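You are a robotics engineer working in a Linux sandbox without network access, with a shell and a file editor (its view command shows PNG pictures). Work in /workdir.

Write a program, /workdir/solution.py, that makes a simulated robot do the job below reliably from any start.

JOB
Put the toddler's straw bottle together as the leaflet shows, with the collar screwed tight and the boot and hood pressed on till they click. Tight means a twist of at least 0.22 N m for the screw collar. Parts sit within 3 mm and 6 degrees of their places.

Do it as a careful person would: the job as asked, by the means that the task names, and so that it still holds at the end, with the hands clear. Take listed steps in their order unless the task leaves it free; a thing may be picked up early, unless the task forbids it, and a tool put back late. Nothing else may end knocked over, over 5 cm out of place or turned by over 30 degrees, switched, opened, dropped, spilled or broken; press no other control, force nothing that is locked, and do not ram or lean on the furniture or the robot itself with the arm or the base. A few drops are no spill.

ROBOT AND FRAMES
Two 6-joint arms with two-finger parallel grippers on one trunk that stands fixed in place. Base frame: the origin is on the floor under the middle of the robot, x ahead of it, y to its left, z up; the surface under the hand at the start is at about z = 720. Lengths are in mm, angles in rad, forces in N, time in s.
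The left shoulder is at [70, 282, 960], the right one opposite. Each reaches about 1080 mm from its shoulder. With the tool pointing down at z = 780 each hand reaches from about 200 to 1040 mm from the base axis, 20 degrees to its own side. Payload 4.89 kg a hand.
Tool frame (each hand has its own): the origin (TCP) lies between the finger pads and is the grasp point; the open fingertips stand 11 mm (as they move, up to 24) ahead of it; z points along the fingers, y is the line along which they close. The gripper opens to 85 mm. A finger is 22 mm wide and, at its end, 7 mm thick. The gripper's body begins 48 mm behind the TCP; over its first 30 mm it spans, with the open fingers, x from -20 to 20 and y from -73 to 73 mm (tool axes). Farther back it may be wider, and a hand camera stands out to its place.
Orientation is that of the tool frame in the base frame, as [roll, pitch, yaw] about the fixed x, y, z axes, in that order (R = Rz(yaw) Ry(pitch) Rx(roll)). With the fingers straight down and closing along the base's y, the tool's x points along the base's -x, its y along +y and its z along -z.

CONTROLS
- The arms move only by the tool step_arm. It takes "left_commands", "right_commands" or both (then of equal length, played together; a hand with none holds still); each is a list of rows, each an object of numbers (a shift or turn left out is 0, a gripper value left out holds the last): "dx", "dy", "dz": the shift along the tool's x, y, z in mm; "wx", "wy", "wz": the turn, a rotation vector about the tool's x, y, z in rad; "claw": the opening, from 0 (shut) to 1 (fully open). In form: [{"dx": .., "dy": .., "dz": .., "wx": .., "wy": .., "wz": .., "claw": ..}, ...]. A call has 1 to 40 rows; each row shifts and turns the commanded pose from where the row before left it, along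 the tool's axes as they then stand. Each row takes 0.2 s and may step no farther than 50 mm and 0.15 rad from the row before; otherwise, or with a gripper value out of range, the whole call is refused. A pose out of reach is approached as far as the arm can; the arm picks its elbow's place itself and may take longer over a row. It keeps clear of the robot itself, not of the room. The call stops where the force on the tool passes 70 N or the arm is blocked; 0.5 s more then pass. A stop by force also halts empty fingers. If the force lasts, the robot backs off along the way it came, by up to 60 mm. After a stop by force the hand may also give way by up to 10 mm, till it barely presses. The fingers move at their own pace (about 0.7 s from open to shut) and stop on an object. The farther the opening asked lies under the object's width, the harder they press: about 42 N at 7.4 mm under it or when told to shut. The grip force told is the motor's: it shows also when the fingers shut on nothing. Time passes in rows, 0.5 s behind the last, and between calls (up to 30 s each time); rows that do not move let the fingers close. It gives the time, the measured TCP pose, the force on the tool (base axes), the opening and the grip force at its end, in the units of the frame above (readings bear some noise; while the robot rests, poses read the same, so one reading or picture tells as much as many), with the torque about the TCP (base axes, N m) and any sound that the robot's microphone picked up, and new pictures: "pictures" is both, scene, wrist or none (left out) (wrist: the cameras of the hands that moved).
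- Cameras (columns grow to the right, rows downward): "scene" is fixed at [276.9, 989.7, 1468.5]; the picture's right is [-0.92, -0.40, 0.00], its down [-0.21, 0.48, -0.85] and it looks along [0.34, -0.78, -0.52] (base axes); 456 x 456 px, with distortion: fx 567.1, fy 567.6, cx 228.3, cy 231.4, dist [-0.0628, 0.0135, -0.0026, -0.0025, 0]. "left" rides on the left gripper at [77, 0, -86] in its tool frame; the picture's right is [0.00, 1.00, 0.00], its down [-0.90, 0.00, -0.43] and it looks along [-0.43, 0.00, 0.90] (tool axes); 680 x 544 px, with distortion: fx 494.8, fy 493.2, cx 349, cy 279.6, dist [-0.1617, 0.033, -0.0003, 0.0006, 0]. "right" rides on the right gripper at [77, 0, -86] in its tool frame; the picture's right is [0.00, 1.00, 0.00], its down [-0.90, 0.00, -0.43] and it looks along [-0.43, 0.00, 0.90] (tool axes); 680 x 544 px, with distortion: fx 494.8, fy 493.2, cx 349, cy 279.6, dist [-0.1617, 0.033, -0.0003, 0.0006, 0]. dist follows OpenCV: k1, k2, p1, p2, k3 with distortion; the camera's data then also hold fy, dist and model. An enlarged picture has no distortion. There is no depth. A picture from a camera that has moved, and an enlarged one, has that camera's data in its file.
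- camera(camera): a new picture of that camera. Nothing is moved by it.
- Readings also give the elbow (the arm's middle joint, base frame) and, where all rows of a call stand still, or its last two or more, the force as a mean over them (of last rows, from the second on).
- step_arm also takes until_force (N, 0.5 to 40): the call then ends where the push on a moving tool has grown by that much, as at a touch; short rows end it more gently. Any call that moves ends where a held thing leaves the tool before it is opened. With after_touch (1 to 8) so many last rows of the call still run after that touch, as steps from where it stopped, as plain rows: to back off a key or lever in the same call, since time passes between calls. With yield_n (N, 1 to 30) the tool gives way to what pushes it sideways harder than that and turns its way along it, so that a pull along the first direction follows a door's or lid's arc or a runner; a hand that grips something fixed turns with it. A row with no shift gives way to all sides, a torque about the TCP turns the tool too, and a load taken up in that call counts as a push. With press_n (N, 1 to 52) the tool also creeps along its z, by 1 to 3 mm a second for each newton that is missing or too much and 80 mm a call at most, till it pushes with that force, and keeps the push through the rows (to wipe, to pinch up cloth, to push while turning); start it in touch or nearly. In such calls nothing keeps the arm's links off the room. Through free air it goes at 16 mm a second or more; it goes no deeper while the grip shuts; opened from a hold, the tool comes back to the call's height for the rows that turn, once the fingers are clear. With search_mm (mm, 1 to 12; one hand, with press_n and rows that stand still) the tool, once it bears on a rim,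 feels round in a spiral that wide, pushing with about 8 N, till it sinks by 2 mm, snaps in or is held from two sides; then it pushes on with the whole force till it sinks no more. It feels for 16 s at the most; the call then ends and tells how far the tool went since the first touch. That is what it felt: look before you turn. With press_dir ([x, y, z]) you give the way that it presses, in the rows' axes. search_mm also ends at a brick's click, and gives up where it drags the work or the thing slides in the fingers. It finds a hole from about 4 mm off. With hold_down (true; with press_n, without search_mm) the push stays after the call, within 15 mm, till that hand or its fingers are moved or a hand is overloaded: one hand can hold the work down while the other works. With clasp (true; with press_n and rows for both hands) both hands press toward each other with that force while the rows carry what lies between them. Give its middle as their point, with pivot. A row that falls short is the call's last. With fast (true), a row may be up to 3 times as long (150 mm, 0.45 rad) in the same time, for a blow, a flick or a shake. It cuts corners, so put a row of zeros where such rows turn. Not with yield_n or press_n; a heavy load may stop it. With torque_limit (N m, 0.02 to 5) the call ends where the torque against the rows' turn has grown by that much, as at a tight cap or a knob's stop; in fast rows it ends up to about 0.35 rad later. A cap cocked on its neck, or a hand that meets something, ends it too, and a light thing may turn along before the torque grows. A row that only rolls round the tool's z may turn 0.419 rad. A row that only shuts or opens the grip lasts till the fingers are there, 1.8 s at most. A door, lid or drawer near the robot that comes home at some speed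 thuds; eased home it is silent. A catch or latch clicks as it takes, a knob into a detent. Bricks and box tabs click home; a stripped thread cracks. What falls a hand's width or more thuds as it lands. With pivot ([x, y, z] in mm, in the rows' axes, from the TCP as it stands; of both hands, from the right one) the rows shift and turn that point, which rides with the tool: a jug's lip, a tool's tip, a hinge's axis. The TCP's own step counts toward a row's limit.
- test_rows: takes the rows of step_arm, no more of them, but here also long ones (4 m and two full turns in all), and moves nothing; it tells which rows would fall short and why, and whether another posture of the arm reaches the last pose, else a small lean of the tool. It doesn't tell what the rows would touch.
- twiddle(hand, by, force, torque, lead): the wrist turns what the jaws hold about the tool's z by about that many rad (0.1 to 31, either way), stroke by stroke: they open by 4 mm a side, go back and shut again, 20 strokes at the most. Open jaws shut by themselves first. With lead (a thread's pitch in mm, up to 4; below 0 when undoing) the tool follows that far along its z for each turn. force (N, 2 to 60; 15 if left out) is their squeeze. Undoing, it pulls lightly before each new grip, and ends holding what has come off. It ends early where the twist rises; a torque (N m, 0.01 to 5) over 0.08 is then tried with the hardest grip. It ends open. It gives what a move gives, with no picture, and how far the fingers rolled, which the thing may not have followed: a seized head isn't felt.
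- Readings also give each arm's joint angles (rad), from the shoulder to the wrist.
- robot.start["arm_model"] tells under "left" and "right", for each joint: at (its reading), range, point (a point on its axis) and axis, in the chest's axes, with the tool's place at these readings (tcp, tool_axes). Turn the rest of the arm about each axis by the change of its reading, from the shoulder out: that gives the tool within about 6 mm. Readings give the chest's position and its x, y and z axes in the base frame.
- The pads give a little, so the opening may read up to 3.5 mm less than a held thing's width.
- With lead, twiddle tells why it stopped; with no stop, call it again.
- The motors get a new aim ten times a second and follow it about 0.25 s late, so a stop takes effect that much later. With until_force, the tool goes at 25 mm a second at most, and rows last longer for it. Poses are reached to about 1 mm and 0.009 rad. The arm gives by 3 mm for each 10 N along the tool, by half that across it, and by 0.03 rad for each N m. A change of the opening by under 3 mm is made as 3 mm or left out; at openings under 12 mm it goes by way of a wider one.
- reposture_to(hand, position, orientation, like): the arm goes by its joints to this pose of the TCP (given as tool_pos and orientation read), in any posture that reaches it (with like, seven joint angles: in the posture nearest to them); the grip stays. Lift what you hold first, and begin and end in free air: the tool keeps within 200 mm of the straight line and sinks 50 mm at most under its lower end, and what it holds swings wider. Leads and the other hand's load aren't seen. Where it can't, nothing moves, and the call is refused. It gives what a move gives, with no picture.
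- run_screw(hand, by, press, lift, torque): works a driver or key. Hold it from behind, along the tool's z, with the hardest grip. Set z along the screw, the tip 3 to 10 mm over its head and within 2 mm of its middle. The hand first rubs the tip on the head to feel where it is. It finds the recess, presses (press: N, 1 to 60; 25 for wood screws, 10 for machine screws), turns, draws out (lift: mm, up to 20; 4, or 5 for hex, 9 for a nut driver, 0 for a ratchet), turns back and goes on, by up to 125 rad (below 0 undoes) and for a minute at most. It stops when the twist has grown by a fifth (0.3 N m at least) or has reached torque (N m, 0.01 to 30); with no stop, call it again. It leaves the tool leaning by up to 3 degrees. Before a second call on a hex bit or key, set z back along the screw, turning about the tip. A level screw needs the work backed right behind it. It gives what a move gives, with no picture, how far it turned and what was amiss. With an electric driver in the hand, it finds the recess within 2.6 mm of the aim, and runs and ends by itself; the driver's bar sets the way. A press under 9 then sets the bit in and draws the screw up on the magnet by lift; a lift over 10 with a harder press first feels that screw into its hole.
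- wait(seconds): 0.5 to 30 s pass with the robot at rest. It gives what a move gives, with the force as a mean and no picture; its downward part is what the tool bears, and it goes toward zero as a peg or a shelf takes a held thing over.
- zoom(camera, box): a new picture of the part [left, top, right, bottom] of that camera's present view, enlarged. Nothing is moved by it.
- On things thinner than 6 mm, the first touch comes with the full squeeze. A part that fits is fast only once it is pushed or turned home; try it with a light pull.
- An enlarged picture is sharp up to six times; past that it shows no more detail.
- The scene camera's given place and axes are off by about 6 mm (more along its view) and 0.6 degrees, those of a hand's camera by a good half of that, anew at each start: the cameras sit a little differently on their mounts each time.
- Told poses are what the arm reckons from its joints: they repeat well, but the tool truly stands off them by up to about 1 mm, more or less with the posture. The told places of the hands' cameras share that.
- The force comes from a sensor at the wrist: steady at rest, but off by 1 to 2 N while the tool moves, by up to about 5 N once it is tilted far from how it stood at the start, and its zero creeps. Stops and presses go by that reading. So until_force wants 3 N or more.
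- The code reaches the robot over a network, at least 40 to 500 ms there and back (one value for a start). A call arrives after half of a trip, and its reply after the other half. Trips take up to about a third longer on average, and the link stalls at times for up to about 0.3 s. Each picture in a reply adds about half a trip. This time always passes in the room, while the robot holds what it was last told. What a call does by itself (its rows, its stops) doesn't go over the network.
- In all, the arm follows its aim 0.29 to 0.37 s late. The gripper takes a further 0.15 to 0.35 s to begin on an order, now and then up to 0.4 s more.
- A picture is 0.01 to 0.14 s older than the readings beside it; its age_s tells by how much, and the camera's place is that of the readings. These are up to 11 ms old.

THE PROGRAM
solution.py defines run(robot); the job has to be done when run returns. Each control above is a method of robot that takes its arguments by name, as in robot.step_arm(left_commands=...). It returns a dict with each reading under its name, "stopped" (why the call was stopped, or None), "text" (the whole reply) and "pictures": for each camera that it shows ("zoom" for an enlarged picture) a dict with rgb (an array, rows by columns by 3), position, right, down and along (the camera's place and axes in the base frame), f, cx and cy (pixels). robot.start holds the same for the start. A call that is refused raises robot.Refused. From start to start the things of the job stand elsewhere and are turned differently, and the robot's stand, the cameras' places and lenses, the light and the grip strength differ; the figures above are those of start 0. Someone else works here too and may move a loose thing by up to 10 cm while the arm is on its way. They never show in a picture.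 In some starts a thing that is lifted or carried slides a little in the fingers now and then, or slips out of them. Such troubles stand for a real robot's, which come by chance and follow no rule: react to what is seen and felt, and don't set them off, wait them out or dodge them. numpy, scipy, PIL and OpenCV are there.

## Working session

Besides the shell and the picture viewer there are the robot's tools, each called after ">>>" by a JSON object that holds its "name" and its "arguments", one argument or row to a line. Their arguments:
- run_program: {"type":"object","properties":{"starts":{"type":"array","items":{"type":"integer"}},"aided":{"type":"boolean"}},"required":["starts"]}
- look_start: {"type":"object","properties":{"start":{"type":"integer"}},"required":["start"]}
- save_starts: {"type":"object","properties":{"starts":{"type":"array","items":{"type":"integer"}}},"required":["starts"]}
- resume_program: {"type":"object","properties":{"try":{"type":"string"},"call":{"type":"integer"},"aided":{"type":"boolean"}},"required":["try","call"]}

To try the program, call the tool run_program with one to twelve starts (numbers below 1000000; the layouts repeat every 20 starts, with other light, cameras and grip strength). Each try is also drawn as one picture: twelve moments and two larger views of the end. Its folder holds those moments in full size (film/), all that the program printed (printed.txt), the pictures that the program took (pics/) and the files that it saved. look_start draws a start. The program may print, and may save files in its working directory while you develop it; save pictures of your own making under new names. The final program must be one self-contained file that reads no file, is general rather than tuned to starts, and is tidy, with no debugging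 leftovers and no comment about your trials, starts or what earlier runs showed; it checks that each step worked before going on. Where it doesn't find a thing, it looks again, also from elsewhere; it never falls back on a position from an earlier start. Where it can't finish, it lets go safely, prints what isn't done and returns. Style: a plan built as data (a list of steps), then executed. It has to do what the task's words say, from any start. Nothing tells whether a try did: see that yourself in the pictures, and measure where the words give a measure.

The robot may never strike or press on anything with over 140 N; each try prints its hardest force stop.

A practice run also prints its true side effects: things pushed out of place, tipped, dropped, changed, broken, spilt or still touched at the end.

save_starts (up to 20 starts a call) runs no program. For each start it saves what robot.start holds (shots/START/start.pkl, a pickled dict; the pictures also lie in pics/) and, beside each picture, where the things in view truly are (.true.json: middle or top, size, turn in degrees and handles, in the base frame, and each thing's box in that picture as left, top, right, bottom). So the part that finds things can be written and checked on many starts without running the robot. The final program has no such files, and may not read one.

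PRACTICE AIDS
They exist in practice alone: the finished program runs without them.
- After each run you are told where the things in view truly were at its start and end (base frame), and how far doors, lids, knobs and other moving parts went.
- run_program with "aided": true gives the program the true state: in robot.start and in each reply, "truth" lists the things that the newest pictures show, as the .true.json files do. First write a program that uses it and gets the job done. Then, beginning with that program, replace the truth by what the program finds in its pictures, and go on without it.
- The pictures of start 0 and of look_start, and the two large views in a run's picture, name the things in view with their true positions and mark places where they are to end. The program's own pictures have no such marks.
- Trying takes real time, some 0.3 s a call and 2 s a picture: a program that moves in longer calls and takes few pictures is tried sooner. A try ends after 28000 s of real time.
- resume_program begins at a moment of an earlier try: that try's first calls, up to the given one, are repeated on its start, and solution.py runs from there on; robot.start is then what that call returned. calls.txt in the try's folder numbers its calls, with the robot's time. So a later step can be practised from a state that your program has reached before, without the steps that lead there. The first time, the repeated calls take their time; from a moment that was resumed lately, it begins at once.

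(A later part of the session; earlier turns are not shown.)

```bash
cd /workdir; cat src/a_geometry.py src/d_hands.py
```

```text
"""Puts the toddler's straw bottle together as its leaflet shows.

Every part is a body of revolution. The hand cameras find a part by its colour and measure it by laying its known
section on the edges in a picture. Lengths are in mm, angles in rad, forces in N and torques in N m.
"""

import math
from dataclasses import dataclass
from functools import lru_cache

import cv2
import numpy as np
from scipy.optimize import least_squares
from scipy.spatial.transform import Rotation

# ---------------------------------------------------------------- geometry

UP = np.array([0.0, 0.0, 1.0])


def turn(vector):
    return Rotation.from_rotvec(vector).as_matrix()


def turn_vector(matrix):
    return Rotation.from_matrix(matrix).as_rotvec()


def unit(v):
    return v / np.linalg.norm(v, axis=-1, keepdims=True)


def align(a, b):
    """The shortest rotation that takes the direction a to b."""
    cross = np.cross(a, b)
    size = np.linalg.norm(cross)
    if size < 1e-9:
        return np.eye(3) if a @ b > 0 else turn(math.pi * unit(np.cross(a, [0.6, 0.8, 0.1])))
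    return turn(cross / size * math.atan2(size, a @ b))


def fingers_down(yaw=0.0, lean=0.0):
    """Tool axes with the fingers down, leaned away from the camera's side and turned about the vertical."""
    return turn([0, 0, yaw]) @ turn([0, -lean, 0]) @ np.diag([-1.0, 1.0, -1.0])


class Pose:
    """Where a turned part is: the middle of its foot and the direction of its axis."""

    def __init__(self, foot, axis=UP):
        self.foot, self.axis = np.array(foot, float), unit(np.array(axis, float))
        self.frame = align(UP, self.axis)

    def at(self, height):
        return self.foot + height * self.axis

    def world(self, P):
        return P @ self.frame.T + self.foot

    def local(self, P):
        return (P - self.foot) @ self.frame

    def moved(self, step, pivot=0.0):
        axis = turn(self.frame @ [step[3], step[4], 0]) @ self.axis
        return Pose(self.at(pivot) + step[:3] - pivot * axis, axis)

    def raised(self, height):
        return Pose(self.at(height), self.axis)

    def righted(self, height):
        """The upright pose that agrees with this one at a height."""
        return Pose(self.at(height) - height * UP)

    def carried(self, origin, axes):
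        """This pose, given in a frame, in the frame round that one."""
        return Pose(origin + axes @ self.foot, axes @ self.axis)

    def seen_from(self, origin, axes):
        return Pose((self.foot - origin) @ axes, self.axis @ axes)

    @property
    def tilt(self):
        return math.acos(np.clip(self.axis[2], -1, 1))


# ---------------------------------------------------------------- the hands

FULL_OPENING = 85.0
ARM_LENGTH, WRIST_OFFSET, WRIST_LINK, WRIST_TO_TOOL = 817.0, 134.0, 100.0, 242.0
ROW_KEYS = ("dx", "dy", "dz", "wx", "wy", "wz")


class Retry(Exception):
    """An attempt went wrong in a way that another one may mend."""


class Stuck(Exception):
    """The job cannot go on."""


def tip_reach(opening):
    """How far the fingertips stand ahead of the TCP at an opening."""
    return 11.0 + 0.93 * (math.sqrt(57.15 ** 2 - (opening / 2 - 5) ** 2) - 43.13)


def hand_balls(opening):
    """Balls (x, y, z, radius) in the tool frame that cover the fingers, the gripper's body and its camera."""
    fingers = [(0, side * (opening / 2 + 3), z, 12) for side in (-1, 1) for z in (tip_reach(opening) - 10, -10, -30)]
    body = [(0, y, -68, 24) for y in (-52, -26, 0, 26, 52)]
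    return np.array(fingers + body + [(0, 0, -125, 50), (42, 0, -100, 25), (80, 0, -98, 30)], float)


def fingers_hide(view, opening):
    """A test of which points the hand's own fingers hide from its camera."""
    tip = tip_reach(opening)

    def hidden(P, eye):
        P, eye = (P - view.tool) @ view.tool_axes, (eye - view.tool) @ view.tool_axes
        Q = P[:, None] + unit(eye - P)[:, None] * np.r_[0:60:1.5, 60:260:3.0][:, None]
        x, y, z = np.abs(Q[..., 0]), np.abs(Q[..., 1]) - opening / 2, Q[..., 2]
        pads = (x < 11.6) & (y < 7.6) & (z < tip)
        backs = (x < 8.2) & (y < 14) & (z < tip - 6)
        links = (x < 15) & (y < 19) & (z < tip - 35) | (x < 21) & (y < 60) & (z < tip - 44)
        return ((pads | backs | links) & (y > -0.6)).any(1)

    return hidden


@dataclass
class Load:
    """A part in the fingers."""

    name: str
    pose: Pose  # in the tool frame
    origin: Pose  # where it was taken from
    opening: float
    yaw: float  # the tool's yaw for fitting it


class Hand:
    """One arm: keeps track of its commanded pose and its load, moves in straight lines and takes pictures."""

    def __init__(self, robot, side):
        self.robot, self.side = robot, side
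        self.base = np.array(robot.start["chest position"], float) + robot.start["arm_model"][side]["point"][0]
        self.mount = np.zeros(9)
        self.lens = robot.camera(camera=side)["pictures"][side]
        self.reply = robot.start
        self.aim, self.axes = self.measured()
        self.load = None
        self.way_out = None
        self.sounds = ""

    def read(self, name):
        return self.reply[self.side + "_" + name]

    def measured(self):
        return np.array(self.read("tool_pos"), float), Rotation.from_euler("xyz", self.read("orientation")).as_matrix()

    @property
    def opening(self):
        return self.read("gripper_width")

    @property
    def yaw(self):
        return math.atan2(-self.axes[0, 1], self.axes[1, 1])

    def reaches(self, place, axes):
        """Whether the arm reaches a pose with its elbow still a little bent."""
        wrist = place - WRIST_TO_TOOL * axes[:, 2] - self.base
        out = math.sqrt(max(wrist[0] ** 2 + wrist[1] ** 2 - WRIST_OFFSET ** 2, 1.0))
        bearing = math.atan2(wrist[1], wrist[0]) + math.copysign(math.atan2(WRIST_OFFSET, out), self.base[1])
        ahead = np.array([math.cos(bearing), math.sin(bearing), 0.0])
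        link = WRIST_LINK * unit(np.cross(axes[:, 2], np.cross(UP, ahead)))
        return np.linalg.norm(out * ahead + wrist[2] * UP - link) < ARM_LENGTH - 10

    def homeward(self, point):
        """The level direction from a point to the arm's base."""
        return unit((self.base - point) * [1, 1, 0])

    def drawn_in(self, place, axes):
        """The nearest pose on the way to the arm's base that it reaches."""
        steps = (place + k * self.homeward(place) for k in range(0, 400, 5))
        return next((p for p in steps if self.reaches(p, axes)), place), axes

    def play(self, rows, **options):
        """Run rows and tell why they stopped, if they did."""
        self.reply = self.robot.step_arm(**{self.side + "_commands": rows}, **options)
        self.sounds += str(self.reply.get("heard", ""))
        stopped = self.reply["stopped"]
        for row in rows:
            self.aim = self.aim + self.axes @ [row.get(k, 0.0) for k in ROW_KEYS[:3]]
            self.axes = self.axes @ turn([row.get(k, 0.0) for k in ROW_KEYS[3:]])
        place, axes = self.measured()
        if np.linalg.norm(place - self.aim) > 1.5:
            self.aim = place
        if np.linalg.norm(turn_vector(self.axes.T @ axes)) > 0.015:
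            self.axes = axes
        if self.load and ("left the tool" in (stopped or "") or self.opening < self.load.opening - 3):
            name, self.load = self.load.name, None
            raise Retry(f"the {name} slipped out of the fingers")
        return stopped

    def move(self, place, axes=None, step=35.0, **options):
        """Go straight to a pose and tell why the hand stopped short, if it did."""
        swing = np.zeros(3) if axes is None else turn_vector(self.axes.T @ axes)
        shift = (np.array(place, float) - self.aim) @ self.axes
        count = max(1, math.ceil(np.linalg.norm(shift) / step), math.ceil(np.linalg.norm(swing) / 0.14))
        rows = [dict(zip(ROW_KEYS, map(float, np.r_[shift @ turn(swing * i / count), swing] / count)))
                for i in range(count)]
        for first in range(0, count, 40):
            stopped = self.play(rows[first:first + 40], **options)
            if stopped:
                return stopped
        return None

    def lift(self, by, step=35.0, **options):
        return self.move(self.aim + by * UP, None, step, **options)

    def claw(self, opening):
        self.play([{"claw": float(np.clip(opening / FULL_OPENING, 0, 1))}])

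    def release(self, gap):
        self.load = None
        self.claw(self.opening + gap)

    def let_go(self, gap=12.0):
        self.release(gap)
        self.lift(45, step=15)

    def carrying(self, pose):
        """The tool pose that has the load at a pose."""
        axes = fingers_down(self.load.yaw)
        axes = align(axes @ self.load.pose.axis, pose.axis) @ axes
        return pose.foot - axes @ self.load.pose.foot, axes

    def wide(self):
        return View(self.robot.camera(camera=self.side)["pictures"][self.side], self.mount)

    def zoom(self, points, margin):
        """An enlarged picture of some points and a margin (mm) round them."""
        axes = self.axes @ CAMERA_AXES
        frame = View(dict(self.lens, position=self.aim + self.axes @ CAMERA_PLACE, right=axes[:, 0], down=axes[:, 1],
                          along=axes[:, 2]), np.r_[self.mount[:6], 0, 0, 0])
        points = np.array(points, float).reshape(-1, 3)
        uv, pad = frame.project(points), margin * np.array([[frame.scale(p)] for p in points])
        low, high = (uv - pad).min(0), (uv + pad).max(0)
        half = frame.size * np.clip(((high - low) / frame.size).max(), 1 / 6, 0.98) / 2
        middle = np.clip((low + high) / 2, half, frame.size - half)
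        box = [int(round(b)) for b in np.r_[middle - half, middle + half]]
        view = View(self.robot.zoom(camera=self.side, box=box)["pictures"]["zoom"], self.mount)
        view.reading = self.measured()[0]
        return view

    def hidden(self, view):
        """A test of which points the fingers and their load hide in a view."""
        fingers = fingers_hide(view, self.opening)
        if self.load is None:
            return fingers
        shape, pose = alone(self.load.name), self.load.pose.carried(view.tool, view.tool_axes)
        return lambda P, eye: fingers(P, eye) | shape.hides(pose.local(P), pose.local(eye), 220)

    def measure(self, shape, pose, slack, search=0.0, depth=math.inf):
        """Zoom in on a shape, or on so much of its top, and lay it on the picture."""
        shown = np.vstack(list(shape.shown.values()))
        radius, top = shown.max(0)
        view = self.zoom([pose.at(max(shown[:, 1].min(), top - depth)), pose.at(top)], radius + 6 + search)
        return (fit if self.mount.any() else fit_at_any_depth)(view, shape, pose, slack, search, self.hidden(view))

    def measure_load(self, slid=3.0, swung=0.0):
        """Measure how the load sits in the fingers now, given how far it may have slid and swung about the pads."""
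        shape, held = alone(self.load.name), self.load.pose
        expected = held.carried(self.aim, self.axes)
        view = self.zoom([expected.foot, expected.at(shape.height)], shape.radius + 6 + slid)
        pads = np.array([0, 0, tip_reach(self.opening) - 6])
        pace = 3.0 / max(np.linalg.norm(held.foot - pads), 20.0)
        count, fits = min(int(swung / pace), 14), []
        for k in range(-count, count + 1):
            swing = turn([0, k * pace, 0])
            guess = Pose(pads + swing @ (held.foot - pads), swing @ held.axis).carried(view.tool, view.tool_axes)
            found = fit(view, shape, guess, [3, 3, 3, 0.06, 0.06], slid, fingers_hide(view, self.opening))
            fits.append((found.support + 0.3 * found.footing + 0.06 * (k == 0), found))
        found = max(fits, key=lambda entry: entry[0])[1]
        if found.holds:
            self.load.pose = found.pose.seen_from(view.tool, view.tool_axes)
        return found


def eye_pose(distance, yaw, lean):
    """The tool pose from which a hand's camera looks straight at the origin."""
    axes = fingers_down(yaw, lean)
    return -axes @ (CAMERA_PLACE + distance * CAMERA_AXES[:, 2]), axes


def solve_mount(shape, pose, views):
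    """How a hand's camera sits, from several views of one upright part: the mount, the part's pose and the misfit."""
    bias = np.mean([v.told_eye - v.told_axes @ CAMERA_AXES.T @ CAMERA_PLACE - v.reading for v in views], axis=0)
    spread = np.array([4, 4, 8, 0.012, 0.012, 0.012, 30, 30, 3])
    x = np.zeros(9)
    for method, search in ((fit_at_any_depth, 12.0), (fit, 0.0)):
        for view in views:
            view.set_mount(np.r_[x[:6], bias])
        fits = [method(view, shape, Pose(pose.foot + x[6:]), [10, 10, 5, 0.01, 0.01], search) for view in views]
        matches = [(view, P, view.project(f.pose.world(P)), normals, weight)
                   for f in fits if f.sure for view, P, _, normals, weight in [f.match]]
        if len(matches) < len(views) - 1:
            return np.zeros(9), pose, math.inf

        def misfit(x):
            errors = [x / spread]
            for match in matches:
                view, weight = match[0], match[4]
                view.set_mount(np.r_[x[:6], bias])
                errors.append(edge_misfit(match, Pose(pose.foot + x[6:]))
                              / (0.107 * view.scale(pose.foot) * np.linalg.norm(weight)))
            return np.concatenate(errors)

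        result = least_squares(misfit, x, x_scale="jac")
        x = result.x
    return np.r_[x[:6], bias], Pose(pose.foot + x[6:]), np.linalg.norm(result.fun[9:]) / math.sqrt(len(matches))
```

```bash
cd /workdir; cat src/c_pictures.py; cat dev/debug.py dev/resume.py mkresume.py lg.sh; ls runs | tail -30
```

```text
# ---------------------------------------------------------------- pictures

CAMERA_PLACE = np.array([77.0, 0.0, -86.3])
CAMERA_AXES = turn([0, -math.asin(0.43), 0]) @ np.array([[0.0, -1, 0], [1, 0, 0], [0, 0, 1]])


class View:
    """A hand camera's picture. mount: its measured shift and turn in its own axes, and its told place's bias."""

    def __init__(self, picture, mount=np.zeros(9)):
        self.rgb = np.ascontiguousarray(picture["rgb"])
        self.told_eye = np.array(picture["position"], float)
        self.told_axes = Rotation.from_matrix(np.array([picture[k] for k in ("right", "down", "along")]).T).as_matrix()
        self.focal = np.array([picture["f"], picture.get("fy", picture["f"])], float)
        self.centre = np.array([picture["cx"], picture["cy"]], float)
        self.dist = None if picture.get("dist") is None else np.array(picture["dist"], float)
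        self.size = np.array(self.rgb.shape[1::-1])
        self.smooth = cv2.GaussianBlur(self.rgb.astype(np.float32), (0, 0), 0.9)
        self.set_mount(mount)

    def set_mount(self, mount):
        self.eye = self.told_eye - mount[6:] + self.told_axes @ mount[:3]
        self.axes = self.told_axes @ turn(mount[3:6])
        self.tool_axes = self.told_axes @ CAMERA_AXES.T
        self.tool = self.told_eye - mount[6:] - self.tool_axes @ CAMERA_PLACE

    def project(self, P):
        d = (P - self.eye) @ self.axes
        depth = np.maximum(d[..., 2], 1.0)
        x, y = d[..., 0] / depth, d[..., 1] / depth
        if self.dist is not None:
            k1, k2, p1, p2, k3 = self.dist
            r2 = np.minimum(x * x + y * y, 1.5)
            g = 1 + r2 * (k1 + r2 * (k2 + r2 * k3))
            x, y = x * g + 2 * p1 * x * y + p2 * (r2 + 2 * x * x), y * g + p1 * (r2 + 2 * y * y) + 2 * p2 * x * y
        return np.stack([x, y], -1) * self.focal + self.centre

    def rays(self, uv):
        xy = (np.array(uv, float).reshape(-1, 2) - self.centre) / self.focal
        if self.dist is not None:
            xy = cv2.undistortPoints(xy[:, None], np.eye(3), self.dist)[:, 0]
        return unit(np.c_[xy, np.ones(len(xy))] @ self.axes.T)

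    def on_level(self, uv, z):
        rays = self.rays(uv)
        return self.eye + rays * ((z - self.eye[2]) / rays[:, 2])[:, None]

    def inside(self, uv, margin=2):
        return ((uv >= margin) & (uv <= self.size - 1 - margin)).all(-1)

    def scale(self, point):
        """Pixels to the millimetre at a point."""
        return self.focal[0] / max((point - self.eye) @ self.axes[:, 2], 1.0)

    def sample(self, uv, image=None):
        uv = uv.astype(np.float32)
        return cv2.remap(self.smooth if image is None else image, uv[..., 0], uv[..., 1], cv2.INTER_LINEAR,
                         borderMode=cv2.BORDER_REPLICATE)


def outline(view, shape, pose, hidden=None, spacing=1.2):
    """The part's edges that a view should show: points in the part's frame, pixels, and normals in the picture."""
    P, T = shape.edges(pose.local(view.eye), spacing)
    uv = view.project(pose.world(P))
    along = unit(view.project(pose.world(P + 0.01 * T)) - uv + 1e-12)
    keep = view.inside(uv)
    if hidden is not None:
        keep &= ~hidden(pose.world(P), view.eye)
    return P[keep], uv[keep], (along[:, ::-1] * [1, -1])[keep]


def nearest_edges(view, uv, normals, reach):
    """For each pixel: the offset along its normal to the most telling edge within reach, and that edge's strength."""
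    span = int(math.ceil(reach)) + 2
    offsets = np.arange(-span, span + 0.25, 0.5)
    line = view.sample(uv[:, None] + normals[:, None] * offsets[:, None])
    slope = np.linalg.norm(line[:, 2:] - line[:, :-2], axis=-1)
    left, mid, right = slope[:, :-2], slope[:, 1:-1], slope[:, 2:]
    offsets = offsets[2:-2]
    worth = np.sqrt(mid) * (mid >= left) * (mid > right) * np.exp(-(offsets / reach) ** 2)
    best = worth.argmax(1)
    left, mid, right, worth = (a[np.arange(len(uv)), best] for a in (left, mid, right, worth))
    fine = 0.25 * (left - right) / np.minimum(left - 2 * mid + right, -1e-6)
    return offsets[best] + fine.clip(-0.5, 0.5), mid * (worth > 0)


def best_shift(view, uv, normals, reach):
    """The shift in the picture, within reach, that lays the edges best on those that it shows."""
    shrink = min(1.0, 14.0 / reach)
    image = cv2.resize(view.smooth, None, fx=shrink, fy=shrink, interpolation=cv2.INTER_AREA)
    gx, gy = cv2.Sobel(image, cv2.CV_32F, 1, 0) / 8, cv2.Sobel(image, cv2.CV_32F, 0, 1) / 8
    tensor = np.dstack([(gx * gx).sum(2), 2 * (gx * gy).sum(2), (gy * gy).sum(2)])
    span = int(reach * shrink) + 1
    shifts = np.mgrid[-span:span + 1, -span:span + 1].reshape(2, -1).T
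    J = view.sample(((uv + 0.5) * shrink - 0.5)[:, None] + shifts, tensor)
    nx, ny = normals[:, :1], normals[:, 1:]
    across = J[..., 0] * nx * nx + J[..., 1] * nx * ny + J[..., 2] * ny * ny
    total = J[..., 0] + J[..., 2] + 1.0
    score = ((across / total).clip(0, 1) ** 2 * np.minimum(total, 400) ** 0.25).sum(0)
    return shifts[score.argmax()] / shrink


def has_colour(rgb, colour):
    r, g, b = np.moveaxis(np.log(rgb + 3.0), -1, 0)
    (cool, warm), (greenish, rosy) = COLOURS[colour]
    return (r - b > cool) & (r - b < warm) & (r + b - 2 * g > greenish) & (r + b - 2 * g < rosy)


def colour_fill(view, shape, pose, hidden=None):
    """The share of the shape's visible faces that the picture shows in their colour."""
    P, area, colours = shape.faces(pose.local(view.eye))
    uv = view.project(pose.world(P))
    keep = view.inside(uv)
    if hidden is not None and keep.any():
        keep &= ~hidden(pose.world(P), view.eye)
    if not keep.any():
        return 0.0
    rgb, area, colours = view.sample(uv[None, keep])[0], area[keep], colours[keep]
    return sum(area[(colours == c) & has_colour(rgb, c)].sum() for c in set(colours)) / area.sum()


@dataclass
class Fit:
    """A pose as found by its edges, with the shares of its edges, lowest edges and colour that the picture bears out."""

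    pose: Pose
    support: float = 0.0
    footing: float = 0.0
    fill: float = 0.0
    match: tuple = ()

    @property
    def score(self):
        return self.support - 0.5 * max(0.0, 0.5 - self.fill)

    @property
    def sure(self):
        return self.score > 0.75

    @property
    def holds(self):
        """Enough for a thing that is known to be there, whatever its colour looks like."""
        return self.support > 0.62


def fit(view, shape, pose, slack, search=0.0, hidden=None):
    """Lay a shape on the edges in a view. slack: how far (x, y, z, two tilts) may plausibly be off."""
    slack = np.array(slack, float)
    pivot = 0.9 * max(points[:, 1].max() for points in shape.shown.values())
    _, uv, normals = outline(view, shape, pose, hidden)
    if search and len(uv) >= 20:
        anchor = pose.at(pivot)
        ray = view.rays(view.project(anchor) + best_shift(view, uv, normals, search * view.scale(anchor)))[0]
        across = np.eye(3) - np.outer(ray, ray)
        weight = np.diag(0.01 / slack[:3] ** 2)
        pose = Pose(pose.foot + np.linalg.solve(across + weight, across @ (view.eye - anchor)), pose.axis)
    start, step = pose, np.zeros(5)
    for reach in (1.6, 1.0, 0.7, 0.5, 0.35, 0.35):
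        P, uv, normals = outline(view, shape, pose, hidden)
        if len(P) < 20:
            return Fit(pose)
        scale = view.scale(pose.at(pivot))
        offset, strength = nearest_edges(view, uv, normals, max(reach * scale, 1.5))
        weight = np.sqrt(np.clip((strength - 1.0) / 8.0, 0, 1)) / max(0.3 * reach * scale, 0.5)
        match = (view, P, uv + normals * offset[:, None], normals, weight)
        step = least_squares(lambda x: np.r_[softened(edge_misfit(match, start.moved(x, pivot))), 3 * x / slack],
                             step, x_scale=[1, 1, 1, 0.02, 0.02], max_nfev=8, method="lm").x
        pose = start.moved(step, pivot)
    good = (strength > 2.0) & (np.abs(offset) < max(0.3 * scale, 0.8))
    footing = (good * np.minimum(strength / 12.0, 1.0))[P[:, 2] < P[:, 2].min() + 0.3]
    return Fit(pose, good.mean(), footing.mean(), colour_fill(view, shape, pose, hidden), match)


def fit_at_any_depth(view, shape, pose, slack, search, hidden=None):
    """The best of some fits along the line of sight, for a camera whose place is not well known."""
    ray = unit(pose.at(shape.height) - view.eye)
    return max((fit(view, shape, Pose(pose.foot + depth * ray), slack, search, hidden) for depth in range(-20, 21, 5)),
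               key=lambda found: found.score)


def edge_misfit(match, pose):
    view, P, seen, normals, weight = match
    return ((view.project(pose.world(P)) - seen) * normals).sum(1) * weight


def softened(error):
    return np.sign(error) * np.sqrt(np.log1p(error * error))


def patches(view, name, level, count=4):
    """The places on a level where a wide picture shows most of a part's colour, in a patch of its size."""
    part = PARTS[name]
    mask = has_colour(view.smooth, part.colour)
    size = 0.6 * part.mark[1] * view.focal[0] / max(view.eye[2] - level, 100.0)
    if part.colour == "white":
        grey = view.rgb[..., 1]
        mask &= view.smooth[..., 1] > 1.12 * cv2.medianBlur(grey, 2 * int(3 * size) + 1)
    mask = mask.astype(np.float32)
    blob = cv2.GaussianBlur(mask, (0, 0), size) - 0.7 * cv2.GaussianBlur(mask, (0, 0), 2.2 * size)
    rows, cols = np.nonzero((blob >= cv2.dilate(blob, np.ones((int(3 * size),) * 2))) & (blob > 0.03))
    uv = np.c_[cols, rows][np.argsort(-blob[rows, cols])[:count]]
    if len(uv) == 0:
        return []
    return [P for P, ray in zip(view.on_level(uv, level), view.rays(uv)) if ray[2] < -0.3]


def sightings(view, shape, floor, hidden):
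    """Where a wide picture may show a shape standing on a level, the likeliest first."""
    fits = []
    for name, z in [layer for layer in shape.layers if layer[0] in shape.shown][-3:]:
        height, radius = PARTS[name].mark
        for P in patches(view, name, floor + z + height):
            guess = Pose([P[0], P[1], floor])
            fits.append(fit(view, shape, guess, [30, 30, 0.2, 0.003, 0.003], max(radius, 12), hidden))
    return sorted((f for f in fits if f.score > 0.35), key=lambda f: -f.score)


def nearest_turn(angle, near, period):
    """The angle, give or take whole periods, that lies nearest to another."""
    return near + (angle - near + period / 2) % period - period / 2


def handles_bearing(view, pose):
    """The bearing, give or take half a turn, in which the handles stand out from their ring at a pose."""
    a, r = np.meshgrid(np.radians(np.arange(0, 360, 0.5)), np.arange(30.0, 45.0))
    uv = view.project(pose.world(np.stack([r * np.cos(a), r * np.sin(a), 3 + 0 * a], -1)))
    yellow = (has_colour(view.sample(uv), "yellow") & view.inside(uv)).mean(0) ** 10
    mean = (yellow * np.exp(2j * a[0])).sum()
    if abs(mean) < max(8.0, 0.6 * yellow.sum()):
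        raise Retry("the handles do not show which way they point")
    return np.angle(mean) / 2


def print_bearing(view, pose):
    """The bearing, give or take a quarter turn, that the handles are to have by the sheep printed on the bottle."""
    eye = pose.local(view.eye)
    a, z = np.meshgrid(math.atan2(eye[1], eye[0]) + np.radians(np.arange(-56, 56, 0.5)), np.arange(63.0, 66.1, 0.5))
    grey = view.sample(view.project(pose.world(np.stack([27 * np.cos(a), 27 * np.sin(a), z], -1)))).mean((0, 2))
    heads = grey < 0.55 * np.median(grey)
    mean = np.exp(4j * a[0, heads]).sum()
    return np.angle(mean) / 4 - math.radians(22.5) if abs(mean) > max(8.0, 0.7 * heads.sum()) else None




# ================================================================ development only
import pickle, time
np.set_printoptions(suppress=True, linewidth=200, precision=2)
_n = [0]
_log = open('log.txt', 'w')
def log(*a):
    _log.write(' '.join(str(x) for x in a) + '\n'); _log.flush()
_calls = [0]
def snap(tag, view, items=()):
    im = view.rgb.copy()
    for shape, pose, hidden in items:
        for u in outline(view, shape, pose, hidden)[1]:
            cv2.circle(im, (int(round(u[0]*16)), int(round(u[1]*16))), 11, (255, 0, 255), -1, cv2.LINE_AA, 4)
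    cv2.putText(im, f'{_n[0]} {tag}', (5, 20), 0, .6, (255, 255, 255), 2)
    cv2.imwrite(f'dbg_{_n[0]:03d}_{tag}.jpg', im[:, :, ::-1], [1, 80]); _n[0] += 1
    return _n[0] - 1
class _Robot:
    def __init__(self, robot): self._r = robot; self.start = robot.start; self.Refused = robot.Refused
    def __getattr__(self, name):
        def call(**kw):
            r = getattr(self._r, name)(**kw); _calls[0] += 1
            if name == 'step_arm':
                side = 'left' if 'left_commands' in kw else 'right'; rows = kw[side + '_commands']
                opt = {k: v for k, v in kw.items() if 'commands' not in k}
                log(f"  c{_calls[0]} t{r['time_s']} {side[0]} n{len(rows)} {opt or ''} p{r[side+'_tool_pos']} o{np.array(r[side+'_orientation'])} F{r[side+'_ft_force']} Mz{r[side+'_moment'][2]} w{r[side+'_gripper_width']} {(r['stopped'] or '')[:75]} {r.get('heard', '')}")
            return r
        return call
_fit = fit
import sys
def fit(view, shape, pose, slack, search=0.0, hidden=None):
    f = _fit(view, shape, pose, slack, search, hidden); caller = sys._getframe(1).f_code.co_name
    if caller == '<listcomp>': caller = sys._getframe(2).f_code.co_name
    if caller in ('measure', 'sits_right'):
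        name = '+'.join(shape.shown)[:20]
        k = snap('see_' + name, view, [(shape, f.pose, hidden)]); top = max(p[:, 1].max() for p in shape.shown.values())
        log(f'  #{k} c{_calls[0]} {dict(measure='meas', sits_right='insp')[caller]} {name} {f.pose.foot} dtop {f.pose.at(top) - pose.at(top)} ax {f.pose.axis[:2] * 1000} sup {f.support:.2f} fill {f.fill:.2f}')
    return f
_zoom = Hand.zoom
def _z(self, points, margin):
    self._view = _zoom(self, points, margin); return self._view
Hand.zoom = _z
_check = Hand.measure_load
def _c(self, *a):
    name = self.load.name; f = _check(self, *a); p = f.pose
    k = snap('held_' + name, self._view, [(alone(name), p, fingers_hide(self._view, self.opening))])
    log(f'  #{k} c{_calls[0]} held {name} {p.foot} ax {p.axis[:2] * 1000} in tool {self.load.pose.foot} {self.load.pose.axis[:2] * 1000} foot {f.footing:.2f} sup {f.support:.2f} fill {f.fill:.2f}')
    return f
Hand.measure_load = _c
_solve = solve_mount
def solve_mount(shape, pose, views):
    r = _solve(shape, pose, views); log('  mount', r[0][:3], r[0][3:6] * 1000, r[0][6:], r[1].foot, r[2]); return r
_hb, _pb = handles_bearing, print_bearing
def handles_bearing(view, pose, *a):
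    snap('bearing', view); r = _hb(view, pose, *a); log('  handles bearing', math.degrees(r)); return r
def print_bearing(view, pose):
    snap('print', view); r = _pb(view, pose); log('  print bearing', r and math.degrees(r)); return r
_carry = Job.carry_out
def _co(self, step):
    log(f'== {step.title} (call {_calls[0]})'); self._step = step
    state = dict(loose={k: (p.foot, p.axis) for k, p in self.loose.items()}, layers=self.layers, stack=None if self.stack is None else self.stack.foot,
                 bearing=self.bearing, mounts={s: h.mount for s, h in self.hands.items()}, call=_calls[0], index=globals().get("FULL", PLAN).index(step))
    pickle.dump(state, open(f'state_{_calls[0]:04d}.pkl', 'wb'))
    return _carry(self, step)
Job.carry_out = _co
_print = print
def print(*a):
    log('!!', *a); _print(f'c{_calls[0]}', *a)
_run = run
def run(robot):
    t = time.process_time(); _run(_Robot(robot)); log('cpu', time.process_time() - t)

_calls[0] = 166
_init = Job.__init__
def _resumed(self, robot):
    _init(self, robot)
    self.loose = {k: Pose(*v) for k, v in {'disc': ([611.548988, -63.315525, 724.001304], [0.001536, 0.001866, 0.999997]), 'straw': ([776.388142, -145.041814, 723.823617], [0.005208, 0.001796, 0.999985]), 'spout': ([616.469341, -153.489784, 724.037036], [0.000869, 0.000467, 1.0]), 'collar': ([691.923917, -58.996842, 724.136312], [-0.000643, 0.00196, 0.999998]), 'hood': ([774.422369, -59.523083, 724.083893], [-0.000435, -0.000991, 0.999999]), 'ring': ([650.727775, 228.734906, 733.132965], [-0.002157, -0.00133, 0.999997])}.items()}
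    self.layers = (('boot', 0.0), ('bottle', 5), ('handles', 109.0))
    self.stack = Pose([607.23041, 87.16702, 722.151886]); self.bearing = 1.7363793415923219
    for k, v in {'left': [1.645866, 5.081206, -1.318546, 0.002604, -0.011624, 0.003462, 0.739271, -0.330703, -1.082002], 'right': [-0.09001, 3.929787, 1.909062, 0.000555, -0.003297, 0.000484, -1.671157, -0.044747, 0.051634]}.items(): self.hands[k].mount = np.array(v)
Job.__init__ = _resumed
FULL = PLAN
PLAN = PLAN[8:9]
if True:
    _first = PLAN[0]
    def _again(self, step):
        self.attempt = max(self.attempt, 1); return _first.skill(self, step)
    import dataclasses
    PLAN = (dataclasses.replace(_first, skill=_again),) + PLAN[1:]
    FULL = FULL[:8] + PLAN
import sys, pickle, numpy as np
run, call = sys.argv[1], int(sys.argv[2])
s = pickle.load(open(f'/workdir/runs/{run}/state_{call:04d}.pkl', 'rb'))
L = lambda a: None if a is None else [round(float(x), 6) for x in a]
idx = int(sys.argv[3]) if len(sys.argv) > 3 else s['index']
at = int(sys.argv[4]) if len(sys.argv) > 4 else call
last = sys.argv[5] if len(sys.argv) > 5 else ''
out = f'''
_calls[0] = {at}
_init = Job.__init__
def _resumed(self, robot):
    _init(self, robot)
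    self.loose = {{k: Pose(*v) for k, v in {({k: (L(f), L(a)) for k, (f, a) in s['loose'].items()})}.items()}}
    self.layers = {s['layers']}
    self.stack = Pose({L(s['stack'])}); self.bearing = {float(s['bearing'])}
    for k, v in {({k: L(v) for k, v in s['mounts'].items()})}.items(): self.hands[k].mount = np.array(v)
Job.__init__ = _resumed
FULL = PLAN
PLAN = PLAN[{idx}:{last}]
if {at != call}:
    _first = PLAN[0]
    def _again(self, step):
        self.attempt = max(self.attempt, 1); return _first.skill(self, step)
    import dataclasses
    PLAN = (dataclasses.replace(_first, skill=_again),) + PLAN[1:]
    FULL = FULL[:{idx}] + PLAN
'''
open('/workdir/dev/resume.py', 'w').write(out); print(s['layers'], idx)
#!/bin/bash
# usage: lg.sh run "from pattern" [lines]
grep -v "^  c[0-9]* t[0-9.]* . n[0-9]*  p[^s]*$" /workdir/runs/$1/log.txt | sed -e 's/stopped in row \([0-9]*\) ([a-z]* hand): /STOP\1 /; s/the force on the tool changed by as much as/touch/; s/ o\[[^]]*\]//' | sed -n "/$2/,\$p" | head -${3:-60} | cut -c1-190
022_start8
022_start9
023_start6
023_start7
023_start9
024_start11
024_start12
024_start13
024_start14
024_start15
024_start16
026_start12
026_start15
026_start7
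027_start40
027_start41
027_start42
027_start43
027_start44
027_start45
027_start48
027_start49
027_start50
027_start57
027_start58
027_start59
028_start44
029_start58
030_start48
031_start59
```

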